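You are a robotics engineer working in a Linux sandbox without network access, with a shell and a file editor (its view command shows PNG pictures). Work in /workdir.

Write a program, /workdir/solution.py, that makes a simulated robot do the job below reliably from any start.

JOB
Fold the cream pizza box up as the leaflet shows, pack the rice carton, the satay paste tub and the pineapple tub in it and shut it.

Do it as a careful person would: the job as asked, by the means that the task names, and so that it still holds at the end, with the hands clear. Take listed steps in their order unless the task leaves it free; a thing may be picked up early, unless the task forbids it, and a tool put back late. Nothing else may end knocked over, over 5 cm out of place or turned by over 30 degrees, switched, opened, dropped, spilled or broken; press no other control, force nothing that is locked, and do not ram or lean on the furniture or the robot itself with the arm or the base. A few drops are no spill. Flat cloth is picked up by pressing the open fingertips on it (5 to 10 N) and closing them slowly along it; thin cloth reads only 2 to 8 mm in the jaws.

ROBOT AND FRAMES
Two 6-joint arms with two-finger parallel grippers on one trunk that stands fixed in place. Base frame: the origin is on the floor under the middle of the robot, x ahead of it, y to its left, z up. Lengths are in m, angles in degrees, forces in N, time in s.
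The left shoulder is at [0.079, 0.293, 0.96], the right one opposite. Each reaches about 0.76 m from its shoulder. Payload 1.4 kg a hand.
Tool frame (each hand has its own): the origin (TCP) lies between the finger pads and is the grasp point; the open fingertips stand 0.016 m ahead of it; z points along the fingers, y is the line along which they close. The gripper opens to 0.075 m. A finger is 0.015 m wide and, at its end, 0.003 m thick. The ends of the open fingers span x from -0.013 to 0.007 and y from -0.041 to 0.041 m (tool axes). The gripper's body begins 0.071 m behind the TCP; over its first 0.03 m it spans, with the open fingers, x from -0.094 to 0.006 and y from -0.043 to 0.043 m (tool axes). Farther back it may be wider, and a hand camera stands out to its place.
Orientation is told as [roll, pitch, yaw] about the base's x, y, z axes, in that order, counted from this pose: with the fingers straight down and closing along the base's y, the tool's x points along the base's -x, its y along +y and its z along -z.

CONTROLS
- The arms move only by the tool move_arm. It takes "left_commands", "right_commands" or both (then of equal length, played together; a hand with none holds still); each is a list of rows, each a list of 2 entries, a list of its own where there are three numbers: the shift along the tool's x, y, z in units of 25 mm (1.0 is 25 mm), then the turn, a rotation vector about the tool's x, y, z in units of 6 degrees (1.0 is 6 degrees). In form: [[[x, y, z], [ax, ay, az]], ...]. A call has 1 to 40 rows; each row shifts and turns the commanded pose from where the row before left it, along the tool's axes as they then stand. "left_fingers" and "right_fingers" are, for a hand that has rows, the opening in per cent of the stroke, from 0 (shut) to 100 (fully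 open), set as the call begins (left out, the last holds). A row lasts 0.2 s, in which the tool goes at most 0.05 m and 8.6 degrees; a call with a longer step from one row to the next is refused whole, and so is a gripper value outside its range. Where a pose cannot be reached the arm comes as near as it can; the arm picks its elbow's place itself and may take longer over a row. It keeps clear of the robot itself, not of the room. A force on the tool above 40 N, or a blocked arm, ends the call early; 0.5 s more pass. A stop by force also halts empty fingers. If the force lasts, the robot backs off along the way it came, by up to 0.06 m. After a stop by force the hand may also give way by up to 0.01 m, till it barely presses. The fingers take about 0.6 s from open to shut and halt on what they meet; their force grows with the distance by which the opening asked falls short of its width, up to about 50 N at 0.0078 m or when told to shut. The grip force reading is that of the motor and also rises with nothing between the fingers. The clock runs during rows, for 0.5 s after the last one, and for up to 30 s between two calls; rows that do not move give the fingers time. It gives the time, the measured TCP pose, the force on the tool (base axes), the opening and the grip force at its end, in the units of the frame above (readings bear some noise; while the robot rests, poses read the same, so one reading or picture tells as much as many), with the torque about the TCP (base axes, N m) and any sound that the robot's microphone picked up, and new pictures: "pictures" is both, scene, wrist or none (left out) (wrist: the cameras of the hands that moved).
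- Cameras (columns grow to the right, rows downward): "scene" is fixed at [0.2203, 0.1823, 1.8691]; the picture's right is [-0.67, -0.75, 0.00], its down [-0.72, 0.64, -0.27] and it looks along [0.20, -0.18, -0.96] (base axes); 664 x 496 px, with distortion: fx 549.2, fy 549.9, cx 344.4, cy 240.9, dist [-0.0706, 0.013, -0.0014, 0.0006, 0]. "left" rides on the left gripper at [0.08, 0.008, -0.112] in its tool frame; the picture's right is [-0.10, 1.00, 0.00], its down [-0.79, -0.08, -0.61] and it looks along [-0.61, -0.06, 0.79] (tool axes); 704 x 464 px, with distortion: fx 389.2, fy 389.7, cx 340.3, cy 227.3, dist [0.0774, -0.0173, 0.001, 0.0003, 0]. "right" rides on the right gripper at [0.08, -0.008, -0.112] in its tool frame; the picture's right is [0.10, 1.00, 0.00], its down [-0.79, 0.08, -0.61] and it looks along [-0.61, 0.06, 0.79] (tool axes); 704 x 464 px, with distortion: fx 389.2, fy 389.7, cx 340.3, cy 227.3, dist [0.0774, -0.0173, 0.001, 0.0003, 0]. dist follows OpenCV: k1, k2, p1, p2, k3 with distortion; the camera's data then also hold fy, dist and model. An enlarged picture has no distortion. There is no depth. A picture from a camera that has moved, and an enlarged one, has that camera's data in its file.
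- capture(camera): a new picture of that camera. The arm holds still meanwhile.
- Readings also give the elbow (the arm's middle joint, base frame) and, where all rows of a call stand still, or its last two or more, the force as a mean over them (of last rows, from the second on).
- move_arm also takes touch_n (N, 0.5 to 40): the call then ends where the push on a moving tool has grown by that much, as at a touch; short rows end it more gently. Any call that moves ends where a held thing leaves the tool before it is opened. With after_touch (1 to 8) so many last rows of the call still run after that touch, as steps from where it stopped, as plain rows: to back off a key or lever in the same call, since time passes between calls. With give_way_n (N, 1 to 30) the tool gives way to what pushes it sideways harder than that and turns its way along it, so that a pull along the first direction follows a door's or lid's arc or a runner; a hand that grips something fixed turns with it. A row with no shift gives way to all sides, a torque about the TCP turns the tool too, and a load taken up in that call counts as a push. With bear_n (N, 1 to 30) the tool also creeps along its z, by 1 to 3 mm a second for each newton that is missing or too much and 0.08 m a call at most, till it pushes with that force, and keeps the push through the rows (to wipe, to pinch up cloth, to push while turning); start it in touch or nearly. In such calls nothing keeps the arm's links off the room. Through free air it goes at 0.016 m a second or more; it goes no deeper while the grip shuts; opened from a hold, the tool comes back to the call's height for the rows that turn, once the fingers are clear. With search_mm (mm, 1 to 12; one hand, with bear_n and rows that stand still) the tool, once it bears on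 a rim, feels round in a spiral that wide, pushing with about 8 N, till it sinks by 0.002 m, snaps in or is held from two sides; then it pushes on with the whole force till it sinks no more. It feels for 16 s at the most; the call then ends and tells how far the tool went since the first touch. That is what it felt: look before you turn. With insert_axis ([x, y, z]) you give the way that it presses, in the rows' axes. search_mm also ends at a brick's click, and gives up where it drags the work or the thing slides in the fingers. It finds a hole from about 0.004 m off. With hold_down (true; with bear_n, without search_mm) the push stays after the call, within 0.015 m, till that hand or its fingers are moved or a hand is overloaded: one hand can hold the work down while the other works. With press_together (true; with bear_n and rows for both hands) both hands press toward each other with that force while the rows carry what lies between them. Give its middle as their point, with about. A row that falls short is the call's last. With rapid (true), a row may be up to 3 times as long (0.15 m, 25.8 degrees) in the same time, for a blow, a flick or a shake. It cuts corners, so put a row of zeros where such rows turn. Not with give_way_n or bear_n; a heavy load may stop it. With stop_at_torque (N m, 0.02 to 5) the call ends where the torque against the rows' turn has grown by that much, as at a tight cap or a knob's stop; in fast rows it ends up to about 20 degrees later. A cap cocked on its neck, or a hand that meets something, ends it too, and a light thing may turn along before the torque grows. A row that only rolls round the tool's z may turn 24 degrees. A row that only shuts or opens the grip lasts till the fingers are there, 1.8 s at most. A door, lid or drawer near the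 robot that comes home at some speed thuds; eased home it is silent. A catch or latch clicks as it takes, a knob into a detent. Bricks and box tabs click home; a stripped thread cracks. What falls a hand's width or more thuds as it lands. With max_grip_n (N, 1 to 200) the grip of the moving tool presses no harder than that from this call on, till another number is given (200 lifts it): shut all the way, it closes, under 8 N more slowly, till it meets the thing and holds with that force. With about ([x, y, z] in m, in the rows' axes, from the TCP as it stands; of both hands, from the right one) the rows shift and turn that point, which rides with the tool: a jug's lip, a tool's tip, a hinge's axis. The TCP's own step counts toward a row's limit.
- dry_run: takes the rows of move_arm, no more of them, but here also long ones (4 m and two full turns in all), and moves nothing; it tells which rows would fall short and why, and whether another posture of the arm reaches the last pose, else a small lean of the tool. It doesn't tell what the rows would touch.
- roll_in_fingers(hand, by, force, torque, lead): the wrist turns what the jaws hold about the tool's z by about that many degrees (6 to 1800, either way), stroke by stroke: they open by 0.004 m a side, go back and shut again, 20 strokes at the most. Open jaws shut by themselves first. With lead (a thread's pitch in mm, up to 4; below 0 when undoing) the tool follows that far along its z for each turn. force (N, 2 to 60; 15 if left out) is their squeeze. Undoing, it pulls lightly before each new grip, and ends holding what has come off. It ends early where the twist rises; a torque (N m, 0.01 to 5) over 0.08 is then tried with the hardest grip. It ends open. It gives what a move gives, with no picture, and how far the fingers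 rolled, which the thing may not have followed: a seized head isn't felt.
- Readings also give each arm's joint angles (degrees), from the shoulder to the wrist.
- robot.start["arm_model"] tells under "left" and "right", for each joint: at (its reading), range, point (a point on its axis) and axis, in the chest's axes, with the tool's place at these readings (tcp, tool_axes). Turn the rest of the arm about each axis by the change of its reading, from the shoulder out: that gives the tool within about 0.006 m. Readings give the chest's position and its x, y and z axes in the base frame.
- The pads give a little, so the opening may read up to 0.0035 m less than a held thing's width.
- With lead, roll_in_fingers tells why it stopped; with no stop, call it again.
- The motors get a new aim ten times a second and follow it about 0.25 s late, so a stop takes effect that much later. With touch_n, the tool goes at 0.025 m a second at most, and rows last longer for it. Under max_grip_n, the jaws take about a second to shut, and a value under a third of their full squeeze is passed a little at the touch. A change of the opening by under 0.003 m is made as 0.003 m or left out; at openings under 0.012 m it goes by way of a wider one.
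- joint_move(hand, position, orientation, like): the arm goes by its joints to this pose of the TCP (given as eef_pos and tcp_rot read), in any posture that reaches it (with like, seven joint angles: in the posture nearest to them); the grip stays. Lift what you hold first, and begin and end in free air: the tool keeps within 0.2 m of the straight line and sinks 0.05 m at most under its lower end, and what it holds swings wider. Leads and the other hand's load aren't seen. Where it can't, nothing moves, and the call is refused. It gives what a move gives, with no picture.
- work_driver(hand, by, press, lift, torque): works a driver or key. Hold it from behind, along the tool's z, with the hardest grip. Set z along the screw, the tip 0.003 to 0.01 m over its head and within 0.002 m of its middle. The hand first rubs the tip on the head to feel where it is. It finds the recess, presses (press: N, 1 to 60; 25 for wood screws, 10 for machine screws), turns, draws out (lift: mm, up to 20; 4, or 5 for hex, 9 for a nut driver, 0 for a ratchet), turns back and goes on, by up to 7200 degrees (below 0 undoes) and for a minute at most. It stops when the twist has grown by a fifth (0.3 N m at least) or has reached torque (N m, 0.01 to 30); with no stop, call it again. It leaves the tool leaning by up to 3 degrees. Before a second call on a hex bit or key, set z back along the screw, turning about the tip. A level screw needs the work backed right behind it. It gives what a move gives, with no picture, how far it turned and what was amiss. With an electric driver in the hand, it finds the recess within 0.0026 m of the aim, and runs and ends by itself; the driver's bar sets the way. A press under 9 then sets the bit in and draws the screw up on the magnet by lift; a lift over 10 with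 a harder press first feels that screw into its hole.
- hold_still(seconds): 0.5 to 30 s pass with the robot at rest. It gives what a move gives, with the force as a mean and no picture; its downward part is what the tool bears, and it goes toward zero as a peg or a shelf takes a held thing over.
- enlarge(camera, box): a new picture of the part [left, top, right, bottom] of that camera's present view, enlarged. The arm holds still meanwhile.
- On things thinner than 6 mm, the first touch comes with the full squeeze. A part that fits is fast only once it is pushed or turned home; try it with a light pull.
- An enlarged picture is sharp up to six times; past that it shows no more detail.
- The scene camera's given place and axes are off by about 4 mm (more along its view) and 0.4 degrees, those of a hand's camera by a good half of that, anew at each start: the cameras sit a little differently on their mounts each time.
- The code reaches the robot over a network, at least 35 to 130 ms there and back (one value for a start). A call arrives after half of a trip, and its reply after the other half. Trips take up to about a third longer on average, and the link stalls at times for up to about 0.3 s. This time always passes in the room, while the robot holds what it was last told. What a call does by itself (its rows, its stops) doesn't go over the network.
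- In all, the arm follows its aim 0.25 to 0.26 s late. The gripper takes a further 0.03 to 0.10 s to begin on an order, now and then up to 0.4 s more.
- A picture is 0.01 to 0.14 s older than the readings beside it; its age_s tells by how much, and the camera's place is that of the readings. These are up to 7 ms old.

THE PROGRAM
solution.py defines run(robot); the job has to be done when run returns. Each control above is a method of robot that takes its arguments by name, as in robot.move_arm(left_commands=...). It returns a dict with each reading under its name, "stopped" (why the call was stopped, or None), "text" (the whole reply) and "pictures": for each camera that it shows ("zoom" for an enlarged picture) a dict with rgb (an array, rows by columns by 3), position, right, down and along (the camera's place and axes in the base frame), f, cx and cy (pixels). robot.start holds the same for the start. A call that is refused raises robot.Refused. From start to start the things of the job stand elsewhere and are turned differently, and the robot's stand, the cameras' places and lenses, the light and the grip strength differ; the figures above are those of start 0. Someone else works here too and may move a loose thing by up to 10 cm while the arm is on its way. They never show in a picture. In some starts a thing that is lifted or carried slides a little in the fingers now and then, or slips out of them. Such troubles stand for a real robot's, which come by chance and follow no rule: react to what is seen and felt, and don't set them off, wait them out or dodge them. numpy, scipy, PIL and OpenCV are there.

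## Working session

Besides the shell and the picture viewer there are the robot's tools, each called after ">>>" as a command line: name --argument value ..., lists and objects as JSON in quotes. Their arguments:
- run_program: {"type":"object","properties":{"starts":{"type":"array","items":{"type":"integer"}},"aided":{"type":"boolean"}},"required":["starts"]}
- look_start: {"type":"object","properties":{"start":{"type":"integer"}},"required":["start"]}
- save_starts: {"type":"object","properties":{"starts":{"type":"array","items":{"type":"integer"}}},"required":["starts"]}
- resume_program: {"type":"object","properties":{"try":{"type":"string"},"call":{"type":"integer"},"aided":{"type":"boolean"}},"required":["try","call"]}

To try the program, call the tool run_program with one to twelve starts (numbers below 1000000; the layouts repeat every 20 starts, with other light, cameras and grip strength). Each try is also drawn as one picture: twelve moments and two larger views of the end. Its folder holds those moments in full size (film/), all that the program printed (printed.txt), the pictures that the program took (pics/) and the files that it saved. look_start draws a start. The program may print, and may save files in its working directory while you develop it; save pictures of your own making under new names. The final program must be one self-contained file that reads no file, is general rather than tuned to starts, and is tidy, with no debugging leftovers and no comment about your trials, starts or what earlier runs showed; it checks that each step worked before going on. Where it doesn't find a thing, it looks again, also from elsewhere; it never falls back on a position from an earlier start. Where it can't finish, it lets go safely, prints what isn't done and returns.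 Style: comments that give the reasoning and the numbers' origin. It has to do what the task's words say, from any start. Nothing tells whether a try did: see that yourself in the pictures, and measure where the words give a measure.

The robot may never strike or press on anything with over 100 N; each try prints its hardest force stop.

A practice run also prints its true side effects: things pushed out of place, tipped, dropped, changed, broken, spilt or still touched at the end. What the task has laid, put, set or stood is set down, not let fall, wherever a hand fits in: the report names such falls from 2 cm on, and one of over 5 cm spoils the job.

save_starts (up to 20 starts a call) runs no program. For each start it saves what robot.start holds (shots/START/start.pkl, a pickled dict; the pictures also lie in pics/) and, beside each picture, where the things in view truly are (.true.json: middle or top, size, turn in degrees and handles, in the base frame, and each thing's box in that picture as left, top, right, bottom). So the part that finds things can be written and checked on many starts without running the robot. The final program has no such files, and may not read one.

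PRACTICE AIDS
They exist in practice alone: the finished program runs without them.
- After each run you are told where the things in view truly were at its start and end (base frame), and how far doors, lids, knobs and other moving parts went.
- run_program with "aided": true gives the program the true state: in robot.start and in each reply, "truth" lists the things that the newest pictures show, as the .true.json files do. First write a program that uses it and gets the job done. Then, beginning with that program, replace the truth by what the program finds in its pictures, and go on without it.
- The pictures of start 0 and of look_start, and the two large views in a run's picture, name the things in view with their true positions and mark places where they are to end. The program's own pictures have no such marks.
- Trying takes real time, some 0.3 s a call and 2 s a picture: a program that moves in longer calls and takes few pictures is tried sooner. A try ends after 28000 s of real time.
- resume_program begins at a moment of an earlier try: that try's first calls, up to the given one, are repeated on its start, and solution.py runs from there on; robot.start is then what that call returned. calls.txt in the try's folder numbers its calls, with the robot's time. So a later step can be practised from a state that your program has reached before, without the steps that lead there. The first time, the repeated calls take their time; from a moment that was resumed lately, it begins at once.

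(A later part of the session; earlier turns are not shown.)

```bash
cd /workdir; cat src/j_tray.py
```

```text
# ------------------------------------------------------------------------------------------------ folding the tray
# A crease keeps about 0.58 of what it has been bent beyond 14 degrees. The long ones take about 0.25 N m, an ear's
# 0.07 N m; the forces below are these over the lever, plus what keeps a pad from slipping (friction about 1).

def plan_tip(bench, box, s):
    """A flat side is too short to be lifted by its edge against its crease. So it is held down instead, and the whole
    blank is swung up about that crease by the opposite edge, at five times the lever."""
    frame, far, rise = box.frame, 'side' + MARK[-s], A([0, 3, 6, 10, 15, 21, 28, 35, 42, 50])
    d, pivot, swing = s * frame.ex, frame.at(s * 81.5, 0, 1.5), turn(s * frame.ey, rise)
    rest = box.cloud(apart_from('side' + MARK[s])) - pivot
    card = np.vstack([pivot + rest @ turn(s * frame.ey, a).T for a in (25, 58)])
    forces = apply(swing, d * col(np.interp(rise, (20, 50), (7, 4))) + UP * col(np.minimum(2, rise / 5)))
    options = []
    for middle in (30, -20):    # the push has to aim at the holding finger, or the blank spins about it
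        pads = Pads(d, 0.06, (8, 14), LEANS, (middle - 30, middle, middle + 30))
        edge = box.at(far, np.c_[-s * 126.3 + 0 * pads.place, pads.place, 1 + 0 * pads.place])
        points = pivot + apply(swing, (edge - pivot)[:, None]) - UP * np.clip(0.0448 * sind(box[far]), 0, 0.01)
        cost = 0.05 * abs(pads.tilt - 14) + 0.03 * pads.lean + 0.015 * abs(pads.place - 20)
        # The crease levers the side up about its outer part, which therefore has to lie on the table.
        spots = [(s * 94, y, 0.02 * abs(y - 30)) for y in (middle - 20, middle, middle + 20)
                 if bench.room.inside(frame.at(s * 118, y, 0)) > 0]
        options += [(Ways(arm, bench.room, pads.R, pads.tip, points, forces, cost, 0.06, 0.03 * UP - BESIDE * d,
                          (3, 0.04 * UP - AWAY * d)), holds(arm.other, bench.room, frame, spots, -20 * UP, card))
                    for arm in bench.arms if spots]
    return pair(options)


def tip_blank(bench, s):
    way, hold = planned(bench, plan_tip, s)
    out, side = -s * bench.box.frame.ex, 'side' + MARK[s]
    with held_down(bench, hold):
        catch_edge(bench, way, out, bench.box['side' + MARK[-s]] < 5)
        way.arm.move(*way.aims[1:], step=0.01, rest=5)
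        ease_back(way, 3, out)
    bench.look({side: (0, 21, 45)})


def plan_side(bench, box, s):
    """A pad takes the side's edge from outside, then its face, and lays it nearly flat on the base."""
    frame, side, out = box.frame, 'side' + MARK[s], s * box.frame.ex
    angles = np.r_[np.arange(box[side], 171, 12), 176]
    along, normal = out * col(cosd(angles)) + UP * col(sind(angles)), UP * col(cosd(angles)) - out * col(sind(angles))
    edge = 44.8 * along - 1.5 * normal - (UP + sind(8) * out) * col(np.interp(angles, (60, 90), (16, 9)))
    face = col(np.interp(angles, (90, 130, 176), (36, 38, 36))) * along - 2.5 * normal
    path = edge + (face - edge) * col(np.clip((angles - 78) / 12, 0, 1))
    path[:, 2] = np.maximum(path[:, 2], 0.5)
    forces = col(np.interp(angles, (60, 100), (6, 7.5))) * normal - col(np.interp(angles, (20, 60), (4, 0))) * along
    others = box.raised(apart_from(side))
    card = np.vstack([others] + [box.bent({side: a}).cloud(family(side)) for a in (90, 115, 140, 170)])
    options, sprung = [], int(np.searchsorted(angles, 88))
    for arm in bench.arms:      # each hand keeps to its own end of the box
        pads = Pads(-out, 0.045, (4, 8, 12), LEANS, (20, 45, 65))
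        points = frame.at(s * 81.5, 0, 1.5) + (path + (arm.side * col(pads.place) * frame.ey)[:, None]) / 1000
        cost = 0.1 * abs(pads.tilt - 8) + 0.02 * pads.lean + 0.02 * pads.place
        spots = [(s * x, -arm.side * y, 0.03 * y + 0.04 * (15 - x)) for x in (15, -10) for y in (15, 40, 65)]
        options.append((Ways(arm, bench.room, pads.R, pads.tip, points, forces, cost, 0.045, 0.03 * UP + 0.012 * out,
                             (sprung, 0.04 * UP + AWAY * out), others, 0.014, 0.002),
                        holds(arm.other, bench.room, frame, spots, 4 * out - 22 * UP, card)))
    return *pair(options), sprung


def raise_side(bench, s):
    way, hold, sprung = planned(bench, plan_side, s)
    arm, first, out = way.arm, way.aims[0], s * bench.box.frame.ex
    with held_down(bench, hold):
        bench.approach(way)
        arm.move(first.off(0.012 * out))
        arm.settle()
        arm.move(first.off(force=-4 * out), step=0.005)
        arm.lead(way.aims)
        arm.push(way.aims[-1].off(force=-18 * UP - 4 * out), step=0.01, rest=8)
        arm.move(*[aim.off() for aim in way.aims[:sprung:-1]], way.aims[sprung].off(AWAY * out), way.exit, step=0.012)
    # Pressed on the front and back walls, the ears may have been bent outward.
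    bench.look({'side' + MARK[s]: (5, 83, 110)}, *({end + ' ear' + MARK[s]: (-45, -7, 10)} for end in ('front', 'back')))


# The shut fingers' edges, as points about the tip (mm): whichever of them leads is what meets a panel.
FINGER_EDGES = np.vstack([np.linspace((x, s * y, 0), (far, s * wide, back), 34) for s in (-1, 1) for x, y, far, wide, back in
                          ((6, 3, 7, 25, -68), (-6, 3, -94, 20, -51), (0, 3, -30, 25, -68), (-6, 0, -94, 0, -51))])


def leading(points, panel):
    """Of each row of points (flat frame), the one that meets the panel first when they come from outside."""
    return points[np.arange(len(points)), np.where(panel.depth(points) > 0, points[..., 2], -99).argmax(-1)]


def plan_ear(bench, box, ear):
    """Shut fingertips sweep the ear round from outside, low down, so that they do not tip the side outward."""
    frame, s, end = box.frame, 1 if ear[-1] == '+' else -1, 1 if 'back' in ear else -1
    angles = steps(min(box[ear], 60) - 16, 156, 20)
    R, lean, follow = upright_hands(frame, (0, 12, 24, 36), range(0, 360, 30), range(0, 360, 20), range(4))
    R = turn(UP, s * end * 0.3 * np.outer(follow, angles - 70)) @ R[:, None]
    reachable = [ik(arm.foot, frame.at(s * 60, end * 80, 35), R[:, [0, -1]])[1].min(1) > -15 for arm in bench.arms]
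    R, lean, follow = (v[np.any(reachable, 0)] for v in (R, lean, follow))
    spot, swept = A([s * 95, end * 124, 0]), box.bent({ear: angles})
    panel_axes = swept.placed(ear)[0]
    contact = np.stack([leading(spot + FINGER_EDGES @ np.swapaxes(R[:, k], 1, 2) @ panel_axes[k], PANELS[ear])
                        for k in range(len(angles))], 1)
    points = swept.at(ear, spot) - contact[..., 2:] * panel_axes[..., 2] / 1000
    lever = abs(contact[..., 1]) - 83.5
    tipping = (abs(contact[..., 0]) - 81.5) / np.maximum(lever, 1) * cosd(angles)   # torque on the side per that on the ear
    cost = 6 * np.maximum(tipping.max(1) - 0.35, 0) + 1.5 * np.maximum(-tipping.min(1) - 0.35, 0) + \
        0.1 * contact[..., 2].mean(1) + 0.01 * lean + 0.15 * follow
    keep, sprung = (lever.min(1) > 18) & (cost < 9), int(np.searchsorted(angles, 58))
    others = box.raised(apart_from(ear))
    card = np.vstack([others] + [box.bent({ear: a}).cloud([ear]) for a in (60, 110, 150)])
    spots = [(x, -end * y, 0.005 * abs(y - 50) + 0.01 * abs(x)) for x in (-35, 0, 35) for y in (15, 50, 108)]
    return *pair((Ways(arm, bench.room, R[keep], TIP, points[keep], 1.5 * panel_axes[..., 2], cost[keep], 0.0, 0.05 * UP,
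                       (sprung, 0.05 * UP), others), holds(arm.other, bench.room, frame, spots, -12 * UP, card, (0, 20, 40)))
                 for arm in bench.arms), sprung


def fold_ear(bench, ear):
    way, hold, sprung = planned(bench, plan_ear, ear)
    arm, side = way.arm, PANELS[ear].parent
    with held_down(bench, hold):
        bench.approach(way)
        arm.move(way.aims[0].off())
        arm.settle(1)
        arm.lead(way.aims[1:], tries=2)
        bench.rig.wait(5)       # the crease gives a little more while it is held
        arm.move(*[aim.off() for aim in way.aims[sprung:][::-1]], way.exit, step=0.02)
    bench.look({side: (bench.box[side] - 25, bench.box[side] - 4, bench.box[side] + 8), ear: (-45, 88, 115)})


def plan_rock(bench, box, wall):
    """Flat card gives a pad next to no hold. So the tray is pinched by an ear and rocked over the wall's crease: the
    table then bends the wall, which afterwards stands up enough for a finger to get under it."""
    frame, end, rise = box.frame, 1 if wall == 'back' else -1, steps(0, 56, 7.5)
    pivot, swing = frame.at(0, end * 86.5, 1.5), turn(-end * frame.ex, rise)
    pads, options = Pads(frame.ey, 0.0, (0,), (-12, -6, 0, 6, 12, 18, 25, 32)), []
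    for s in (-1, 1):
        ear = f'{wall} ear{MARK[s]}'
        point = box.bent({ear: 90}).at(ear, (s * 99, end * 108, 1.5))
        clear = hand_gap(point - pads.R @ TIP, pads.R, 0.036, box.raised(apart_from(ear)))
        keep = clear > 0.005
        cost = (0.04 * abs(pads.lean) - 100 * np.minimum(clear, 0.012) + 1.2)[keep]
        options += [Ways(arm, bench.room, swing @ pads.R[keep, None], TIP, pivot + swing @ (point - pivot),
                         -UP * col(np.interp(rise, (0, 14), (2, 9))), cost + 2 * (arm.side != end), 0.036, 0.045 * UP,
                         (0, 0.045 * UP)) for arm in bench.arms]
    return cheapest(*options),


def pinch_card(bench, way):
    arm, aim = way.arm, way.aims[0].off()
    bench.approach(way)
    bench.confirm(arm)
    arm.move(aim.off(0.75 * (way.hover.p - aim.p)))
    arm.settle()
    arm.move(aim, step=0.01)
    arm.settle(1)
    if not 0.001 < arm.grip(0.0, max_grip_n=200) < 0.006:       # the card reads 2 mm
        raise Setback('the card is not between the fingers')


def rock_tray(bench, wall):
    way, = planned(bench, plan_rock, wall)
    bench.rest(way.arm.other)
    pinch_card(bench, way)
    with suppress(Setback):     # whatever ends the rocking, the tray has first to be set down again
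        way.arm.move(*way.aims, step=0.012, rest=10)
    reached = np.argmin([norm(turned(way.arm.now().R, aim.R)) for aim in way.aims])
    way.arm.move(*[aim.off(force=aim.force / 3) for aim in way.aims[reached::-1]], way.aims[0].off(), step=0.02)
    way.arm.grip(0.03, rest=2)
    way.arm.move(way.exit, step=0.015)
    bench.look({wall: (-2, 21, 45)})


def plan_push(bench, box, path):
    """The leading fingertip's way along a path: y and z (mm), its push along y and z (N), the fingers' opening (mm)
    and how far they point toward the box (degrees)."""
    frame, pads = box.frame, Pads(box.frame.ey, 0.0, (0, 6), (-25, -12, 0, 12, 25), (-40, -10, 20))
    y, z, _, _, opening, tilt = path.T
    middles = frame.at(np.c_[0 * y, y - opening / 2 * cosd(tilt), z - opening / 2 * sind(tilt)])
    cost = 0.2 * pads.tilt + 0.08 * abs(pads.lean) + 0.03 * abs(pads.place + 10)
    card = np.vstack([box.raised(), box.bent({'front': 90, 'top': 0, 'inner': 0}).cloud(family('front'))])
    spots = [(x, y, 0.01 * abs(y - 30) + 0.01 * abs(x)) for x in (-35, 0, 35) for y in (5, 30, 55)]
    walls, enter = box.raised(['side-', 'side+', 'back ear-', 'back ear+']), 0.02 * (UP - frame.ey)
    return pair((Ways(arm, bench.room, turn(frame.ex, tilt) @ pads.R[:, None], pads.tip,
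                      middles + (col(pads.place) * frame.ex)[:, None] / 1000, path[:, 2:4] @ [frame.ey, UP], cost,
                      opening[0] / 1000, enter, (-1, UP * (0.105 - z[-1] / 1000)), walls, 0.0, 0.006),
                 holds(arm.other, bench.room, frame, spots, -2 * frame.ey - 14 * UP, card)) for arm in bench.arms)


# Pushed over in one go, the front strip would drive the ears inward and jam on them. So it is first only curled into
# a hook, and let go. The hook then comes down on the ears from above while the wall still leans out, which presses
# them level. The other finger brings the wall upright, and the first takes the inner wall down. A hook that has been
# closed before hangs low, and is brought over the ears by its wall.
CURL = [(-112, 84, 3, 1, 0, 8), (-84, 84, 3, 0, 0, 0), (-70, 81, 4, -1, 0, 0), (-59, 77, 4.5, -2, 0, 0),
        (-52, 70, 3.5, -4, 0, 0), (-51, 62, 1, -6, 0, 0), (-55, 54, -1, -7, 0, 0), (-58, 45, -2, -8, 0, 0)]
UNCURL = [(-62, 62, 0, -2, 0, 0), (-80, 76, 0, 0, 0, 0), (-112, 84, 0, 0, 0, 0)]
OPEN_HOOK = [(-116, 80, 0, 0, 56, 0), (-90, 78, 0, 0, 56, 0), (-72, 72, 1, -1, 56, 0), (-57, 61, 1, -2, 56, 0),
             (-52, 51, 1, -3, 56, 0), (-49, 42, 1, -5, 51, 0)]
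LOW_HOOK = [(-90, 55, 0, 0, 56, 24), (-78, 53, 0, -2, 56, 24), (-64, 51, 1, -2, 56, 24), (-46, 44, 2, -3, 56, 24),
            (-48, 40, 2, -4, 47, 12)]
LOCK = [(-50, 36, 0, -5, 41, 0), (-54, 32, 0, -6, 35, 0), (-58, 24, 0, -6, 30, 0), (-62, 15, 0, -4, 26, 0)]


def hook(box):
    """How far the inner wall is turned over against the front wall."""
    return box['top'] + box['inner']


def plan_curl(bench, box):
    """The shut fingers first point under the strip's edge, and come upright as it rises."""
    rise = steps(min(box['front'], 55), 62, 9)
    push = np.minimum((rise - rise[0]) / 4, 3)
    start = np.c_[-87 - 95 * cosd(rise), 95 * sind(rise) - 11, push, push / 2, 0 * rise, np.interp(rise, (30, 62), (28, 16))]
    return plan_push(bench, box, np.vstack([start, CURL, UNCURL]))


def curl_front(bench):
    way, hold = planned(bench, plan_curl)
    arm, curl, uncurl = way.arm, -len(CURL + UNCURL), -len(UNCURL)
    with held_down(bench, hold):
        bench.approach(way)
        arm.move(way.aims[0].off(-0.02 * bench.box.frame.ey))
        arm.settle()
        arm.move(*way.aims[:curl + 1], step=0.005)
        arm.lead(way.aims[curl + 1:uncurl - 3], most=10, stuck=0.011)
        arm.lead(way.aims[uncurl - 3:uncurl], most=17)      # coming down on the ears, it also draws the sides upright
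        bench.rig.wait(3)
        arm.move(*way.aims[uncurl:], way.exit, step=0.015)
    bench.look({'front': (5, 54, 75), 'top': (-5, 52, 85)})


def lock_front(bench):
    path = A((LOW_HOOK if hook(bench.box) > 88 else OPEN_HOOK) + LOCK, float)
    way, hold = planned(bench, plan_push, path)
    arm, clicks = way.arm, bench.rig.clicks
    with held_down(bench, hold):
        bench.approach(way)
        arm.move(way.aims[0])
        arm.settle()
        for aim, opening in zip(way.aims[1:], path[1:, 4] / 1000):
            if opening < 0.04 and arm.now().point[2] > TABLE + 0.044:       # the outer finger would land on the wall
                break
            if abs(opening - arm.read('finger_gap')) > 0.003:
                arm.grip(opening, aim, rest=0, max_grip_n=30)
            arm.lead([aim], tries=2, most=17)
        if arm.now().point[2] < TABLE + 0.027:
            seat_inner_wall(bench, arm, way.aims[-1])
        arm.move(arm.now().off(0.02 * UP), way.exit, step=0.015)
    if bench.rig.clicks > clicks:
        bench.box = bench.box.bent(TRAY)
        bench.look({'front': (40, 90, 95)})
    else:
        bench.look({'front': (0, 55, 95), 'inner': (-30, 35, 130)})


def seat_inner_wall(bench, arm, last):
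    """The inner wall's tabs scrape over the base, so the fingers rise as they shut. Under a push from above and an
    easing grip it then creeps till the tabs find their slots; a fingertip on the wall's top seats it fully."""
    frame, clicks = bench.box.frame, bench.rig.clicks
    pinch = Aim(last.p + 0.003 * UP - frame.ey * (82 + frame.local(last.p)[1]) / 1000, last.R)
    for lift in (2, 5, 8):
        arm.grip(0.024, pinch.off(0.005 * frame.ey - 0.006 * UP), max_grip_n=200)
        if arm.grip(0.0, pinch.off(force=lift * UP), 5) < 0.0115:       # the double wall reads 9 mm
            break
    else:
        arm.grip(0.03, pinch)
        return
    for push, squeezes in ((14, (18, 13, 10, 7, 4)), (22, (30, 18, 13, 10, 7, 4))):
        for squeeze in squeezes:
            arm.grip(0.0, pinch.off(force=-push * UP), 4, max_grip_n=squeeze)
        if bench.rig.clicks > clicks:
            break
    arm.grip(0.03, pinch, max_grip_n=200)
    arm.move(pinch.off(0.05 * UP))
    if bench.rig.clicks > clicks:
        top = Aim.at(frame.at(frame.local(pinch.point)[0], -83, WALL + CARD), pinch.R)
        arm.grip(0.0, top.off(0.015 * UP))
        arm.settle(1)
        arm.move(top, top.off(force=-18 * UP), step=0.008, rest=3)
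        arm.move(top.off(0.02 * UP), step=0.015)


TRAY = dict.fromkeys(family('front') + family('side-') + family('side+'), 90.0)
```

```bash
cd /workdir; cat dev/lg; for s in 0 6 3 8 9 1 5 2; do echo "== $s"; grep -E 'curl_front|lock_front|rock_tray' runs/099_start$s/log.txt | cut -c1-200 | head -30; done
```

```text
#!/usr/bin/env python3
# lg RUN [from call] : compact log (only changed angles)
import sys,glob,re
for d in sorted(glob.glob(f'/workdir/runs/{sys.argv[1]}'+('' if '_start' in sys.argv[1] else '*'))):
    print('=====',d.split('/')[-1]); last={}; line=prev=''; c0=int(sys.argv[2]) if len(sys.argv)>2 else 0; c=0
    for l in open(d+'/log.txt'):
        l=l.rstrip(); m=re.match(r'\[(\d+) (\d+)\]\s*(.*)',l)
        if m: c=int(m.group(1))
        if not m:
            if c>=c0 and '^^' not in l and 'File' in l or 'Error' in l or 'GiveUp' in l or 'Setback' in l or 'NoWay' in l: print('   ',l.strip()[:150])
            continue
        if m.group(3).startswith('. '): continue
        b=re.sub(r'\s+',' ',m.group(3)).replace('[ ','[').replace(' ]',']')
        t=re.match(r'true \[([^\]]*)\](.*?)(\| .*)?$',b)
        if t:
            p=[float(x) for x in t.group(1).split()]; now={k:int(v) for k,v in re.findall(r'(s[-+]|fe[-+]|be[-+]|w[-+]|fl|[FTIBL])(-?\d+)',t.group(2))}
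            b=f'-> {p[0]*1000:.0f},{p[1]*1000:.0f},{p[2]:.0f}'+(f',{p[3]:.0f}' if p[3] else '')+' '+' '.join(f'{k}{now.get(k,0)}' for k in {**last,**now} if abs(now.get(k,0)-last.get(k,0))>=3)+' '+re.sub(r' cpu.*','',t.group(3) or '')
            last={k:(now.get(k,0) if abs(now.get(k,0)-last.get(k,0))>=3 else last.get(k,0)) for k in {**last,**now}}
            b=re.sub(r'\| err (\S+) (\S+) (\S+) (\S+)(.*)',lambda m:(lambda e,a:('|'+' '.join(([f'{x:.0f}' for x in e] if max(abs(e[0]),abs(e[1]),3*abs(e[2]),2*abs(e[3]))>4 else [])+a)).rstrip('|'))([float(x) for x in m.groups()[:4]],[w for w in m.group(5).split() if int(re.search(r'\d+$',w).group())>=(7 if w[0] not in 'TI' else 16)]),b).strip()
            if c>=c0 and (b!=prev or len(b.split())>2): print(' ',b,end='')
            prev=' '.join(b.split()[:2])
        elif c>=c0 and not b.startswith(('STAGE','spot','room edge','let_go')) and 'held thing left' not in b or c>=c0 and ' False ' in b: print(f'\n[{c} {m.group(2)}]',re.sub(r' mem \d+$','',b).replace('hand out of reach, approached as far as the arm can','short').replace('; the commanded pose is now the measured one','')[:200],end='')
    print()
== 0
[441 699] rock_tray front mem 281
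[462 731] curl_front mem 281
[526 791] curl_front mem 281
[596 851] curl_front mem 281
[674 916] curl_front mem 281
[744 978] lock_front mem 281
[794 1040] lock_front mem 281
[842 1102] lock_front mem 281
[869 1136]    ~ fold_tray/lock_front/grip/push/play stopped in row 3 (right hand): the held thing left the tool; the commanded pose is now the measured one []
[905 1188] lock_front mem 281
    insist(bench, 'locking the front wall', lambda: lock_front(bench), lambda: bench.rig.clicks >= 2,
== 6
[695 1015] rock_tray front mem 278
[716 1048] curl_front mem 278
[788 1108] lock_front mem 278
[838 1171] lock_front mem 278
[889 1237] lock_front mem 278
[940 1301] lock_front mem 278
    insist(bench, 'locking the front wall', lambda: lock_front(bench), lambda: bench.rig.clicks >= 2,
== 3
[557 810] rock_tray front mem 307
[577 839] curl_front mem 307
[650 892] lock_front mem 307
[679 923]    ~ fold_tray/lock_front/grip/push/play stopped in row 1 (right hand): the held thing left the tool; the commanded pose is now the measured one []
[681 926]    ~ fold_tray/lock_front/grip/push/play stopped in row 5 (right hand): the held thing left the tool; the commanded pose is now the measured one []
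[683 929]    ~ fold_tray/lock_front/grip/push/play stopped in row 4 (right hand): the held thing left the tool; the commanded pose is now the measured one []
[684 931]    ~ fold_tray/lock_front/grip/push/play stopped in row 2 (right hand): the held thing left the tool; the commanded pose is now the measured one []
[702 958] lock_front mem 307
[759 1031] lock_front mem 307
[791 1071] lock_front mem 307
[811 1099]    ~ fold_tray/lock_front/grip/push/play stopped in row 2 (right hand): the held thing left the tool; the commanded pose is now the measured one []
    insist(bench, 'locking the front wall', lambda: lock_front(bench), lambda: bench.rig.clicks >= 2,
== 8
[466 699] rock_tray front mem 286
[486 729] curl_front mem 286
[558 790] lock_front mem 286
[605 850] lock_front mem 286
[654 913] lock_front mem 286
[705 973] lock_front mem 286
    insist(bench, 'locking the front wall', lambda: lock_front(bench), lambda: bench.rig.clicks >= 2,
== 9
[602 871] rock_tray front mem 298
[623 903] curl_front mem 298
[687 960] curl_front mem 298
[768 1025] curl_front mem 298
[842 1082] curl_front mem 298
    insist(bench, 'rolling the front wall over', lambda: curl_front(bench), lambda: hook(bench.box) > 43,
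== 1
[494 725] rock_tray front mem 273
[515 759] curl_front mem 273
[586 813] lock_front mem 273
[635 877]    ~ fold_tray/lock_front/seat_inner_wall/grip/push/play None ['heard: click, click']
[652 906] rock_tray back mem 273
== 5
[533 766] rock_tray front mem 293
[554 796] curl_front mem 293
[616 845] lock_front mem 293
[656 889]    ~ fold_tray/lock_front/seat_inner_wall/grip/push/play None ['heard: click, click']
[672 911] rock_tray back mem 293
== 2
[483 716] rock_tray front mem 293
[503 746] curl_front mem 293
[575 800] lock_front mem 293
[608 836]    ~ fold_tray/lock_front/grip/push/play stopped in row 2 (right hand): the held thing left the tool; the commanded pose is now the measured one []
[637 878] lock_front mem 293
[651 899]    ~ fold_tray/lock_front/lead/push/play None ['heard: click, click']
[694 952] rock_tray back mem 293
```

```bash
cd /workdir; cat src/n_run.py; cat dev/hook.py; cat dev/mv.py
```

```text
# --------------------------------------------------------------------------------------------------------- the job

def back_off(bench):
    """Takes the push off both hands, sets down or opens what they hold, and lifts them clear."""
    for arm in sorted(bench.arms, key=lambda arm: arm.busy):
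        arm.trim, arm.busy = np.zeros(6), False
        now, gap = arm.now(), float(arm.read('finger_gap'))
        try:
            if arm is bench.carrier and gap > 0.02:
                arm.move(now.off(UP * (TABLE + 0.01 - now.point[2])), step=0.005, touch_n=6)
        except Setback:     # the touch that was wanted
            now = arm.now()
        for part in (lambda: arm.move(now, step=0.01), lambda: gap > 0.001 and arm.grip(gap + 0.015, max_grip_n=200),
                     lambda: arm.move(now.back(0.03), now.back(0.03).off(0.03 * UP), step=0.012)):
            try:
                part()
            except Setback:
                pass
    if bench.grip:
        bench.box = bench.box.put(Frame(*bench.box.frame.place[:3]))
    bench.grip = bench.carrier = None


def insist(bench, what, step, good=None, fair=None, tries=4):
    """Repeats a step, in other postures if there are any, till it has run through and what is seen or heard tells
    that it is done well; in the end it is enough if it is done fairly."""
    upset = done = False
    for attempt in range(tries + 1):
        for arm in bench.arms:
            arm.shunned, arm.used = arm.shunned + arm.used if attempt else [], []
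        try:
            if upset:
                back_off(bench)
                if bench.sightings:     # before they are calibrated, the hands' cameras cannot measure the box
                    bench.look_afresh()
            upset = False
            if good() if good else done:
                return
            if attempt < tries:
                step()
                done = True
        except Setback as setback:
            print(f'{what}: {setback}')
            upset = True
    if upset or not (fair and fair()):
        raise GiveUp(what)


def bend_to(bench, crease, least, fair, step, *args):
    insist(bench, f'folding the {crease}', lambda: step(bench, *args), lambda: bench.box[crease] > least,
           lambda: bench.box[crease] > fair)


def get_bearings(bench):
    def step():
        bench.find_blank()
        bench.find_room(bench.calibrate(6, True))

    insist(bench, 'finding the blank and what lies round it', step)


def lay_out(bench):
    def step():
        bring(bench, next(places(bench, bench.box, FLAT_YAWS, spare=0.018))[0])
        bench.calibrate(4, False)

    insist(bench, 'laying the blank out', step)


def fold_tray(bench):
    for s in (1, -1):
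        bend_to(bench, 'side' + MARK[s], 11, 8, tip_blank, s)
    for s in (1, -1):
        bend_to(bench, 'side' + MARK[s], 72, 62, raise_side, s)
    for ear in ('front ear+', 'front ear-', 'back ear+', 'back ear-'):
        bend_to(bench, ear, 76, 66, fold_ear, ear)
    bend_to(bench, 'front', 15, 11, rock_tray, 'front')
    insist(bench, 'rolling the front wall over', lambda: curl_front(bench), lambda: hook(bench.box) > 43,
           lambda: hook(bench.box) > 36)
    insist(bench, 'locking the front wall', lambda: lock_front(bench), lambda: bench.rig.clicks >= 2,
           lambda: bench.rig.clicks >= 1)       # each of the two tabs clicks home


def fold_lid(bench):
    bend_to(bench, 'back', 8, 5, rock_tray, 'back')
    insist(bench, 'raising the lid', lambda: raise_lid(bench), lambda: lid_rise(bench.box) > 28)
    for s in (1, -1):
        bend_to(bench, 'wing' + MARK[s], WING_GOOD, 76, fold_wing, s)
    bend_to(bench, 'flap', 58, 50, fold_flap)
    insist(bench, 'setting the tray down', lambda: park(bench))


def fill(bench):
    """A thing that has first to be dragged within reach waits till the others have made room. When all are in, they
    are looked over once more."""
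    items = sorted(bench.room.items, key=lambda item: not in_reach(bench, item, item.frame))
    for last_round in (False, True):
        for item in items:
            insist(bench, f'packing the {item.name}', lambda: pack(bench, item), lambda: is_packed(bench, item, 73),
                   lambda: is_packed(bench, item, 79), 1 if last_round and item.packed else 4)
        if not last_round:
            insist(bench, 'looking the things over', lambda: look_over(bench))


def look_over(bench):
    view = bench.glance(bench.right, bench.box.frame.at(block((-70, 0, 70), (-70, 0, 70), (35,))))
    bench.confirm(bench.right)
    for item in bench.room.items:
        bench.spot(item, view, bench.box.frame, 0.2)
        is_packed(bench, item, 79)


def is_packed(bench, item, within):
    """Whether all of the thing stands within so many mm of the box's middle; the walls are at 80."""
    item.packed = bool(item.frame) and \
        abs(bench.box.frame.local(item.outline(item.frame, item.foot, (0,)))[:, :2]).max() < within
    return item.packed


def close(bench):
    insist(bench, 'shutting the lid', lambda: shut(bench), lambda: bench.box['back'] + bench.box['lid'] > 174)
    for arm in bench.arms:
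        bench.rest(arm)


STAGES = [get_bearings, lay_out, fold_tray, fold_lid, fill, close]


def run(robot):
    bench = Bench(robot)
    try:
        for stage in STAGES:
            stage(bench)
    except (GiveUp, Setback, robot.Refused) as failure:
        print(f'Not done: {failure}, and all that comes after it.')
        back_off(bench)


# ================================================================ development hook
import pickle,builtins,time,inspect,traceback,io,zlib,base64,resource
TRUTH_NAME={'side-':'left side','side+':'right side','front':'front wall','top':'wall top','inner':'inner wall','back':'back wall','lid':'lid','flap':'lid flap',
 'front ear-':'left front ear','front ear+':'right front ear','back ear-':'left back ear','back ear+':'right back ear','wing-':'left lid wing','wing+':'right lid wing'}
SHORT={'side-':'s-','side+':'s+','front':'F','top':'T','inner':'I','back':'B','lid':'L','flap':'fl','front ear-':'fe-','front ear+':'fe+','back ear-':'be-','back ear+':'be+','wing-':'w-','wing+':'w+'}
np.set_printoptions(precision=3,suppress=True,linewidth=220)
def log(*a):
    with open('log.txt','a') as f: builtins.print(f'[{H.calls} {H.t:.0f}]',*a,file=f)
def print(*a): builtins.print(*a); log('!!',*a)
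def where(): return '/'.join(f.function for f in inspect.stack(0)[::-1] if f.filename==inspect.currentframe().f_code.co_filename and f.function not in ('<lambda>','insist','bend_to','_play','move','run','_run','where','call','g','do_job','<listcomp>'))
class Hook:
    def __init__(s): s.calls=0; s.t=0; s.T={}; s.stamp={}; s.gauge=(np.eye(3),np.zeros(3)); s.stage=0; s.nviews=0; s.jump={}
    def note(s,r):
        s.t=r.get('t',s.t); t=r.get('truth')
        if t:
            for x in (t['things'] if isinstance(t,dict) else t): s.T[x['name']]=x; s.stamp[x['name']]=s.calls
H=Hook()
class Proxy:
    def __init__(s,robot): s._r=robot; s.start=robot.start; s.Refused=robot.Refused; H.note(robot.start)
    def __getattr__(s,name):
        f=getattr(s._r,name)
        def call(**k):
            H.calls+=1
            r=f(**k); H.note(r)
            odd=[l for l in r.get('text','').splitlines() if l.startswith('heard') or 'short by' in l or 'out of reach' in l]
            if r.get('stopped') or odd: log('   ~',where(),r.get('stopped'),[o[:150] for o in odd])
            return r
        return call
def true_frame():
    b=H.T.get('cream pizza box')
    if not b: return None
    c,yaw,tilt=A(b['centre']),b['yaw'],b['tilt']
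    P={n:A(H.T['cream pizza box '+TRUTH_NAME[n]]['pivot']) for n in ('side-','side+','front','back') if H.stamp.get('cream pizza box '+TRUTH_NAME[n],-9)>=H.stamp['cream pizza box']-0}
    if len(P)==4:
        u,v=P['side+']-P['side-'],P['back']-P['front']; y2=np.degrees(np.arctan2(u[1]-v[0],u[0]+v[1])); yaw+=np.clip((y2-yaw+180)%360-180,-.5,.5)
        tilt=np.degrees(np.arcsin(v[2]/norm(v))) if abs(v[2])>.0011 else 0
    F=Frame(0,0,yaw,tilt); return Frame(*(c-F.at(0,0,1.5))[:2],yaw,tilt)
def gauged(F):
    R,o=H.gauge; return Frame(*(R@A([*F.place[:2],0])+o)[:2],F.place[2]+np.degrees(np.arctan2(R[1,0],R[0,0])),F.place[3])
def true_box():
    F=true_frame()
    return F and Box(gauged(F),{n:H.T.get('cream pizza box '+t,{}).get('now',0) for n,t in TRUTH_NAME.items()})
def true_item(name):
    t=H.T.get(name); return t and gauged(Frame(*t['centre'][:2],t['yaw']))
def show(box): return f"{box.frame.place} "+' '.join(f'{SHORT[n]}{box[n]:.0f}' for n in CREASES if abs(box[n])>=1.5)
def plain(box): return box and (box.frame.place,dict(box.angles))
def record(d):
    with open('rec.pkl','ab') as f: pickle.dump(d,f)
_take=Bench.take
def take(self,arm=None,of=None):
    v=_take(self,arm,of); v.call=H.calls; c=v.camera
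    record(dict(kind='view',call=H.calls,name=arm.name if arm else 'scene' if of is None else 'zoom',lens={k:x for k,x in c.picture.items() if k!='rgb'},position=c.position,R=c.R,open=zlib.compress(np.packbits(v.open).tobytes()),tint=v.tint,tag=where(),box=plain(self.box),truth=plain(true_box()),q=v.shot.q,
        items={i.name:(true_item(i.name).place,H.T[i.name]['foot_top_z'],H.T[i.name]['tilt'],H.stamp[i.name]) for i in self.room.items if i.name in H.T}))
    return v
Bench.take=take
_play=Rig._play
def play(self,poses,options):
    first={a.name:a.command for a in self.arms}; tag=where()
    try: return _play(self,poses,options)
    finally:
        call=H.calls; film=None
        if FILM and not tag.endswith('/go') and 'settle' not in tag and (FILM==1 or any(w in tag for w in FILM.split(','))):
            self.robot.capture(camera='scene'); film=plain(true_box()); B=true_box()
            log('     .',tag.split('/')[-1],*[f'{a.name[0]} aim {B.frame.local(a.aim.point).round()} now {B.frame.local(a.now().point).round()} F {(a.read("ft_force")@B.frame.R).round()}' for a in poses],show(B))
        record(dict(kind='move',call=call,tag=tag,first=first,poses={a.name:w for a,w in poses.items()},options=options,text=self.reply['text'] if 'short' in self.reply['text'] or self.reply['stopped'] else '',film=film,
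            arms={a.name:dict(aim=a.aim.point,force=a.aim.force,now=a.now().point,q=a.joints(),ft=a.read('ft_force'),gap=a.read('finger_gap'),trim=a.trim) for a in self.arms}))
Rig._play=play
_cal=Bench.calibrate
def calibrate(self,count,rough):
    views=_cal(self,count,rough); F,G=true_frame(),self.box.frame
    if F:
        R=turn(UP,G.place[2]-F.place[2]); H.gauge=R,G.origin-R@F.origin
    log('calibrated',len(self.sightings),'blank',G.place,'true',F and F.place); record(dict(kind='cal',call=H.calls,errors=[self.left.errors,self.right.errors,self.scene_errors],gauge=H.gauge,box=plain(self.box)))
    return views
Bench.calibrate=calibrate
_room=Bench.find_room
def find_room(self,views):
    _room(self,views); r=self.room; log('room edge',r.edge.place,'leaflet',r.leaflet.place,'board',r.board.place,[i.frame and i.frame.place for i in r.items],'true',[true_item(i.name) and true_item(i.name).place for i in r.items])
Bench.find_room=find_room
_spot=Bench.spot
def spot(self,item,view,*a):
    ok=_spot(self,item,view,*a); t=true_item(item.name); log('  spot',item.name,ok,item.frame and item.frame.place,'true',t and t.place,H.T.get(item.name,{}).get('foot_top_z'),H.T.get(item.name,{}).get('tilt'))
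    if CHEAT and t: item.frame=t; return True
    return ok
Bench.spot=spot
_track=Bench.track
def track(self,views,box,doubts):
    T=true_box(); record(dict(kind='track',call=H.calls,views=[v.call for v in views],box=plain(box),doubts=doubts,truth=plain(T),tag=where(),held=bool(self.grip),stamp={n:H.stamp.get('cream pizza box '+t,-1) for n,t in TRUTH_NAME.items()}))
    if CHEAT: log('  true',show(T)); return T
    t0=time.process_time(); got=_track(self,views,box,doubts)
    if T:
        d=got.frame.place-T.frame.place
        log('  true',show(T),f'| err {d[0]*1000:.1f} {d[1]*1000:.1f} {d[2]:.1f} {d[3]:.1f}',' '.join(f'{SHORT[n]}{got[n]-T[n]:+.0f}' for n in CREASES if abs(got[n]-T[n])>=3),f'cpu {time.process_time()-t0:.1f}')
    else: log('  seen',show(got))
    return got
Bench.track=track
_confirm=Bench.confirm
def confirm(self,arm):
    n=H.calls; before=self.box
    try: _confirm(self,arm)
    finally:
        T=true_box(); d=T and norm(T.frame.at(block((-80,80),(-80,80),(0,)))-before.frame.at(block((-80,80),(-80,80),(0,)))).max()
        record(dict(kind='confirm',call=H.calls,views=list(range(n+1,H.calls+1)),box=plain(before),truth=plain(T),tag=where()))
        if T and d>.004: log('  confirm: truly off by',round(d*1000))
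    if CHEAT and T and d>.006: raise Moved('the box has been moved')
Bench.confirm=confirm
_find=Bench.find
def find(self,item):
    log('  find',item.name)
    if not CHEAT: return _find(self,item)
    self.take(); item.frame=true_item(item.name); item.foot=H.T[item.name]['foot_top_z'][0]
Bench.find=find
class Pk(pickle.Pickler):
    def persistent_id(s,o):
        if isinstance(o,type) and globals().get(o.__name__) is o: return ('c',o.__name__)
        if isinstance(o,Proxy): return ('robot',)
        if isinstance(o,np.ndarray) and o.ndim==3 and o.dtype==np.uint8: return ('rgb',o.shape)
class Un(pickle.Unpickler):
    def persistent_load(s,i): return globals()[i[1]] if i[0]=='c' else s.robot if i[0]=='robot' else np.broadcast_to(np.uint8(0),i[1])
def save(bench):
    f=io.BytesIO(); Pk(f).dump((bench,H.__dict__)); record(dict(kind='state',call=H.calls,data=zlib.compress(f.getvalue())))
def timed(name):
    f=globals()[name]
    def g(bench,*a,**k):
        if name not in ('slide','carry','back_off','take_tray','let_go'): save(bench)
        return f(bench,*a,**k)
    globals()[name]=g
for nm in 'slide tip_blank raise_side fold_ear rock_tray curl_front lock_front raise_lid fold_wing fold_flap carry fetch pack park shut back_off take_tray let_go'.split(): timed(nm)
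def run(robot):
    robot=Proxy(robot); t0=time.time()
    if STATE:
        u=Un(io.BytesIO(zlib.decompress(base64.b64decode(STATE)))); u.robot=robot; bench,h=u.load(); H.__dict__.update(h); bench.rig.reply=robot.start; bench.__dict__.setdefault('guesses',[]); [a.__dict__.setdefault(k,[]) for a in bench.arms for k in ('used','shunned')]
    else: bench=Bench(robot)
    try:
        for H.stage in range(H.stage,min(len(STAGES),UNTIL)):
            save(bench); log('STAGE',STAGES[H.stage].__name__); STAGES[H.stage](bench)
    except Exception:
        log(traceback.format_exc()[-1500:])
    log('END real',round(time.time()-t0),'cpu',round(time.process_time()),'mem',resource.getrusage(0).ru_maxrss//1000,'true',true_box() and show(true_box()))
exec(open('/workdir/dev/R.py').read())
import sys
np.set_printoptions(precision=1,suppress=True,linewidth=200)
r=Run(sys.argv[1]); a,b=int(sys.argv[2]),int(sys.argv[3])
B=unplain([v for v in r.recs if v['kind']=='view' and v['call']<=a and v['truth']][-1]['truth']); F=B.frame
for m in r.recs:
    if m['kind']=='move' and a<=m['call']<=b:
        for n in m['poses']:
            d=m['arms'][n]; R=m['poses'][n][-1][1]
            print(m['call'],m['tag'].split('/',2)[-1][-30:],n[0],len(m['poses'][n]),'aim',F.local(d['aim']),'now',F.local(d['now']),'F',d['force']@F.R,'ft',d['ft']@F.R,'gap',round(float(d['gap'])*1000),'z',(R[:,2]@F.R*10).round(1),'x',(R[:,0]@F.R*10).round(1))
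```

```bash
cd /workdir; dev/lg 099_start0 440 | cut -c1-220;  dev/lg 099_start8 460 | cut -c1-220; dev/lg 099_start6 690 | cut -c1-220; dev/lg 099_start3 550 | cut -c1-220; dev/lg 099_start9 600 | cut -c1-220; for s in 1 5 2; do dev/lg 099_start$s 480 | grep -E 'curl|lock|rock_tray front' | cut -c1-220; done
```

```text
===== 099_start0
  -> 437,190,11 be-90
[441 699] rock_tray front  -> 437,190,12  -> 437,190,11 fe-90 F28
[462 731] curl_front  -> 437,190,12  -> 437,190,11 s-78 fe-102 F56 T35
[526 791] curl_front  -> 437,190,12  -> 437,189,12 F53
[596 851] curl_front
[674 916] curl_front  -> 437,188,12 s+82 s-92 F56 T52
[744 978] lock_front  -> 437,188,11 fe-90 fe+87 T57 I53 |fe-+13
[794 1040] lock_front  -> 437,188,12  |fe-+13  -> 436,178,11 B3 T17 I71 |T+37 I-36
[842 1102] lock_front  -> 436,178,12  |T+36 I-36  -> 435,178,12 fe+92 F23 T28 |T+21 I-23
[905 1188] lock_front  -> 435,178,12  |T+21 I-22  -> 429,182,10 fe+83 F34 T20 |T+24 I-26
[954 1253] Traceback (most recent call last):    File "solution.py", line 2999, in run
    File "solution.py", line 2804, in fold_tray
    File "solution.py", line 2770, in insist
    raise GiveUp(what)
    <run_path>.GiveUp: locking the front wall

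[954 1253] END real 1947 cpu 129 mem 346 true [0.429 0.182 10.492 0.] F34 T20 I70 B4 s-90 fe-92 be-89 s+82 fe+83 be+89
===== 099_start8
  -> 397,206,1 s-79 be-91
[466 699] rock_tray front  -> 397,207,1 F28
[486 729] curl_front  -> 397,207,1 s+86 s-90 fe-88 F53 T52 |s--10 fe--13
[558 790] lock_front  -> 397,207,1  |s--9 fe--11  -> 397,206,1 T58 I47
[605 850] lock_front  -> 394,201,0 B4 fe+83 F47 T26 I65 |T+24 I-26
[654 913] lock_front  -> 394,201,1  |T+21 I-27  -> 389,196,1 fe+87 |T+22 I-27
[705 973] lock_front  -> 389,196,1  |T+21 I-27  -> 389,195,2 fe+90 fe-85 F18 T36
[763 1049] Traceback (most recent call last):    File "solution.py", line 2999, in run
    File "solution.py", line 2804, in fold_tray
    File "solution.py", line 2770, in insist
    raise GiveUp(what)
    <run_path>.GiveUp: locking the front wall

[763 1049] END real 1646 cpu 110 mem 345 true [0.389 0.195 1.633 0.] F18 T36 I65 B4 s-91 fe-85 be-90 s+85 fe+90 be+90
===== 099_start6
  -> 373,256,15 be-94
[695 1015] rock_tray front  -> 375,255,15 F27
[716 1048] curl_front  -> 375,255,15 s+84 F52 T54
[788 1108] lock_front  -> 375,255,15 T58 I50
[838 1171] lock_front  -> 375,255,16  -> 374,248,15 B5 F49 T21 I68 |T+31 I-30
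[889 1237] lock_front  -> 374,248,15  |T+28 I-32  -> 370,248,16 F44 |T+27 I-28
[940 1301] lock_front  -> 370,248,16  |T+25 I-26  -> 370,242,16 F47 |T+25 I-24
[989 1364] Traceback (most recent call last):    File "solution.py", line 2999, in run
    File "solution.py", line 2804, in fold_tray
    File "solution.py", line 2770, in insist
    raise GiveUp(what)
    <run_path>.GiveUp: locking the front wall

[989 1364] END real 2046 cpu 164 mem 357 true [0.37 0.242 16.121 0.] F47 T21 I68 B6 s-91 fe-90 be-92 s+84 fe+82 be+91
===== 099_start3
  -> 399,203,4 s-87 be-88
[557 810] rock_tray front  -> 398,202,5 F28
[577 839] curl_front  -> 397,201,5 s+85 s-90 F52 T54
[650 892] lock_front
[654 898] confirm: truly off by 5
[684 931] back_off  -> 389,221,1 T58 I20
[702 958] lock_front  -> 388,220,0 s+89 fe+90 F90 T70 I108 |T-21
[759 1031] lock_front  -> 388,220,0  |T-21  -> 393,237,7 s+85 fe+84 F52 T54 I60
[791 1071] lock_front  -> 383,218,8 T10 I76 |F-7 T+38 I-35
[845 1142] Traceback (most recent call last):    File "solution.py", line 2999, in run
    File "solution.py", line 2804, in fold_tray
    File "solution.py", line 2770, in insist
    raise GiveUp(what)
    <run_path>.GiveUp: locking the front wall

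[845 1142] END real 1774 cpu 126 mem 344 true [0.383 0.218 8.028 0.] F52 T10 I76 s-92 fe-89 be-88 s+85 fe+84 be+91
===== 099_start9
  -> 376,175,-5 s-83 be-90
[602 871] rock_tray front  -> 374,177,-3 fe-88 F27
[623 903] curl_front  -> 374,176,-3 s+82 fe-92 F54 T39
[687 960] curl_front  -> 374,176,-3 F51
[768 1025] curl_front  -> 373,175,-3
[842 1082] curl_front  -> 374,175,-3
[920 1145] Traceback (most recent call last):    File "solution.py", line 2999, in run
    File "solution.py", line 2802, in fold_tray
    File "solution.py", line 2770, in insist
    raise GiveUp(what)
    <run_path>.GiveUp: rolling the front wall over

[920 1145] END real 1817 cpu 125 mem 361 true [0.374 0.175 -2.795 0.] F51 T37 B2 L-2 s-84 fe-92 be-89 s+82 fe+85 be+92
[494 725] rock_tray front  -> 374,223,8,1 L-12 F28 |L+10
[515 759] curl_front  -> 374,223,8,1 L2  -> 373,223,8,1 s+82 fe-89 F52 T54 I4
[586 813] lock_front
[635 877] ~ fold_tray/lock_front/seat_inner_wall/grip/push/play None ['heard: click, click']  -> 372,219,7,1 s+89 fe+90 F89 T85 I94
[533 766] rock_tray front  -> 404,59,1 F27
[554 796] curl_front  -> 404,58,1 s+87 s-90 fe-87 F51 T52 I8
[616 845] lock_front
[656 889] ~ fold_tray/lock_front/seat_inner_wall/grip/push/play None ['heard: click, click']  -> 404,58,1 fe-90 F89 T84 I95
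[483 716] rock_tray front  -> 373,98,7 F27
[503 746] curl_front  -> 373,97,7 s+83 F52 T54
[575 800] lock_front  -> 373,95,6 s+88 fe+90 F90 T76 I103 |T-18
[637 878] lock_front  -> 373,95,6  |T-17
[651 899] ~ fold_tray/lock_front/lead/push/play None ['heard: click, click']  -> 373,95,6 T79 I100
```

```bash
cd /workdir; python3 dev/mv.py 099_start8 558 604 | grep ' r ' | cut -c1-130; echo; grep -n "def catch_up" -A28 bak/src_094/c_arm.py
```

```text
567 approach/go/play r 11 aim [ -10.  -163.5  100.8] now [ -12.3 -165.4  103.3] F [0. 0. 0.] ft [-2.9 -2.9  0.9] gap 56 z [ 4.   1
568 play r 1 aim [  -9.9 -143.5   80.6] now [ -14.4 -145.7   82.5] F [0. 0. 0.] ft [-2.1 -2.8 -0.9] gap 56 z [ 4.   1.1 -9.1] x [-
569 settle/play r 1 aim [  -9.9 -143.5   80.6] now [ -10.7 -143.6   80.5] F [0. 0. 0.] ft [-0.7 -0.2 -0.2] gap 56 z [ 4.   1.1 -9.
570 lead/push/play r 2 aim [  -9.7 -117.6   78.3] now [  -6.9 -118.4   80.3] F [0. 0. 0.] ft [-1.1 -3.3 -0.1] gap 56 z [ 4.   1.1 
571 lead/push/play r 1 aim [  -9.7 -117.6   78.3] now [  -7.3 -118.    80.2] F [0. 0. 0.] ft [-1.6 -4.1  0.2] gap 56 z [ 4.   1.1 
572 lead/push/play r 2 aim [ -9.6 -99.   71.5] now [ -6.8 -96.1  73. ] F [ 0.  1. -1.] ft [1.8 1.  1.3] gap 56 z [ 4.   1.3 -9.1] 
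573 lead/push/play r 1 aim [ -9.6 -99.   71.5] now [ -7.5 -95.8  73.1] F [ 0.  1. -1.] ft [-0.1  0.3  1. ] gap 56 z [ 3.9  1.2 -9.
574 lead/push/play r 2 aim [ -9.5 -84.1  59.8] now [ -7.7 -80.6  59.1] F [ 0.  1. -2.] ft [-1.3 -3.3  1.3] gap 56 z [ 3.9  1.2 -9.
575 lead/push/play r 1 aim [ -9.5 -84.1  59.8] now [ -7.4 -81.2  60.1] F [ 0.  1. -2.] ft [2.5 2.  0. ] gap 56 z [ 3.8  1.1 -9.2] 
576 lead/push/play r 1 aim [ -9.5 -79.2  49.1] now [ -8.  -75.4  47.3] F [ 0.  1. -3.] ft [-2.8 -4.   1.6] gap 56 z [ 3.8  1.  -9.
577 lead/push/play r 1 aim [ -9.5 -79.2  49.1] now [ -6.8 -76.2  47.5] F [ 0.  1. -3.] ft [1.8 2.6 1.1] gap 56 z [ 3.7  1.  -9.2] 
578 grip/push/play r 2 aim [ -9.4 -74.4  41.9] now [ -8.3 -71.7  38.3] F [ 0.  1. -5.] ft [ 1.5 -0.5  2.2] gap 51 z [ 3.6  0.8 -9.
579 lead/push/play r 1 aim [ -9.4 -73.8  38.8] now [ -8.4 -71.9  36.5] F [ 0.  1. -5.] ft [ 1.6 -0.7  2.7] gap 51 z [ 3.6  0.8 -9.
580 lead/push/play r 1 aim [ -9.4 -73.8  38.8] now [ -8.3 -72.2  35.9] F [ 0.  1. -5.] ft [-0.  -1.7  2.6] gap 51 z [ 3.6  0.7 -9.
581 grip/push/play r 1 aim [ -9.4 -70.5  35.8] now [ -8.6 -70.4  32.9] F [ 0.  0. -5.] ft [-2.3 -4.   3.7] gap 41 z [ 3.5  0.5 -9.
582 lead/push/play r 1 aim [ -9.4 -70.5  32.8] now [ -8.3 -70.6  32.2] F [ 0.  0. -5.] ft [0.  0.4 3.9] gap 41 z [ 3.5  0.5 -9.4] 
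583 grip/push/play r 1 aim [ -9.4 -71.6  31.8] now [ -8.7 -72.1  30.9] F [ 0.  0. -6.] ft [-0.1 -0.7  6.1] gap 36 z [ 3.4  0.4 -9.
584 lead/push/play r 1 aim [ -9.4 -71.6  28.2] now [ -8.8 -71.9  30.4] F [ 0.  0. -6.] ft [-0.3 -2.1  7.3] gap 36 z [ 3.4  0.4 -9.
585 grip/push/play r 1 aim [ -9.4 -73.1  23.8] now [ -8.4 -75.2  28.8] F [ 0.  0. -6.] ft [-0.3 -0.4  7.4] gap 30 z [ 3.4  0.4 -9.
586 lead/push/play r 1 aim [ -9.4 -73.1  20.2] now [ -8.9 -74.6  26.9] F [ 0.  0. -6.] ft [ 1.  -0.1  7.5] gap 30 z [ 3.4  0.4 -9.
587 lead/push/play r 1 aim [ -9.4 -73.1  20.2] now [ -8.3 -75.1  21.6] F [ 0.  0. -6.] ft [2.  1.5 7.7] gap 30 z [ 3.4  0.5 -9.4] 
588 grip/push/play r 2 aim [ -9.4 -75.2  14.9] now [ -6.5 -78.   21.3] F [ 0.  0. -4.] ft [2.1 0.7 5.8] gap 25 z [ 3.6  0.7 -9.3] 
589 lead/push/play r 1 aim [ -9.4 -75.2  12.5] now [ -8.2 -77.3  20.4] F [ 0.  0. -4.] ft [-0.4 -1.7  7.2] gap 25 z [ 3.6  0.7 -9.
590 lead/push/play r 1 aim [ -9.4 -75.2  12.5] now [ -8.4 -76.8  18. ] F [ 0.  0. -4.] ft [-1.5 -0.5  6.1] gap 25 z [ 3.6  0.7 -9.
591 seat_inner_wall/grip/push/play r 6 aim [ -4.5 -75.6  13.1] now [ -2.3 -77.7  18.9] F [0. 0. 0.] ft [-1.3 -1.6  2.1] gap 24 z [
592 seat_inner_wall/grip/push/play r 7 aim [ -4.5 -80.6  19.1] now [ -1.7 -80.6  19.8] F [0. 0. 2.] ft [-0.4 -2.6  0.4] gap 18 z [
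593 seat_inner_wall/grip/push/play r 5 aim [ -4.5 -75.6  13.1] now [ -1.4 -77.8  19.9] F [0. 0. 0.] ft [ 0.6 -0.8  2.9] gap 24 z [
594 seat_inner_wall/grip/push/play r 9 aim [ -4.5 -80.6  19.1] now [  0.2 -81.2  20.8] F [0. 0. 5.] ft [-0.9 -3.3 -2. ] gap 17 z [
595 seat_inner_wall/grip/push/play r 7 aim [ -4.5 -75.6  13.1] now [ -0.1 -78.1  22.3] F [0. 0. 0.] ft [-1.1 -2.2  2.8] gap 24 z [
596 seat_inner_wall/grip/push/play r 11 aim [ -4.5 -80.6  19.1] now [  1.7 -81.8  25.2] F [0. 0. 8.] ft [-0.3 -3.6 -4.4] gap 14 z 
597 seat_inner_wall/grip/push/play r 9 aim [ -4.5 -80.6  19.1] now [  3.2 -77.2  28.4] F [0. 0. 0.] ft [ 0.2 -1.2  2.5] gap 30 z [
598 play r 7 aim [ -9.4 -75.2 104.9] now [ -7.1 -76.6  98.5] F [0. 0. 0.] ft [0.7 0.5 0. ] gap 30 z [ 4.   1.1 -9.1] x [-9.2  0.1 
600 /views_of/glance/visit/go/play r 8 aim [ -50.  -152.6  137.2] now [ -52.7 -152.   134.7] F [0. 0. 0.] ft [ 3.5  1.6 -1.3] gap 

120:    def catch_up(self, most):
121-        """Advances the next command by what the tip lacks to its aim, as long as the push stays under most (N).
122-        Returns what it lacks."""
123-        aim = self.aim
124-        q = ik(self.side, aim.p, aim.R)[0]
125-        posture, trim = Posture(self.side, q), self.trim + 0.7 * (q - self.joints())
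126-        torques = STIFFNESS * np.radians(trim + posture.pull(aim.force, aim.tip))
127-        if norm(np.linalg.solve(posture.J.T, torques)[:3]) < max(most, norm(aim.force) + 3):
128-            self.trim = trim
129-        return norm(self.now().point - aim.point)
130-
131-    def lead(self, aims, within=0.003, tries=3, most=14.0, stuck=1.0):
132-        """Through aims against a resistance that is only roughly known, till the tip lacks more than stuck to one.
133-        Returns what it lacks at the last."""
134-        resting = self.trim
135-        for aim in aims:
136-            aim = aim.off(aim.force * YIELD, aim.force)
137-            for _ in range(tries):
138-                while norm(self.order(aim)[0] - self.read('eef_pos')) > FARTHEST and norm(self.trim) > 0.5:
139-                    self.trim = 0.9 * self.trim
140-                self.push(aim, step=0.02)
141-                lack = self.catch_up(most)
142-                if lack < within:
143-                    break
144-            if lack > stuck:
145-                break
146-        self.trim = resting
147-        return lack
148-
```

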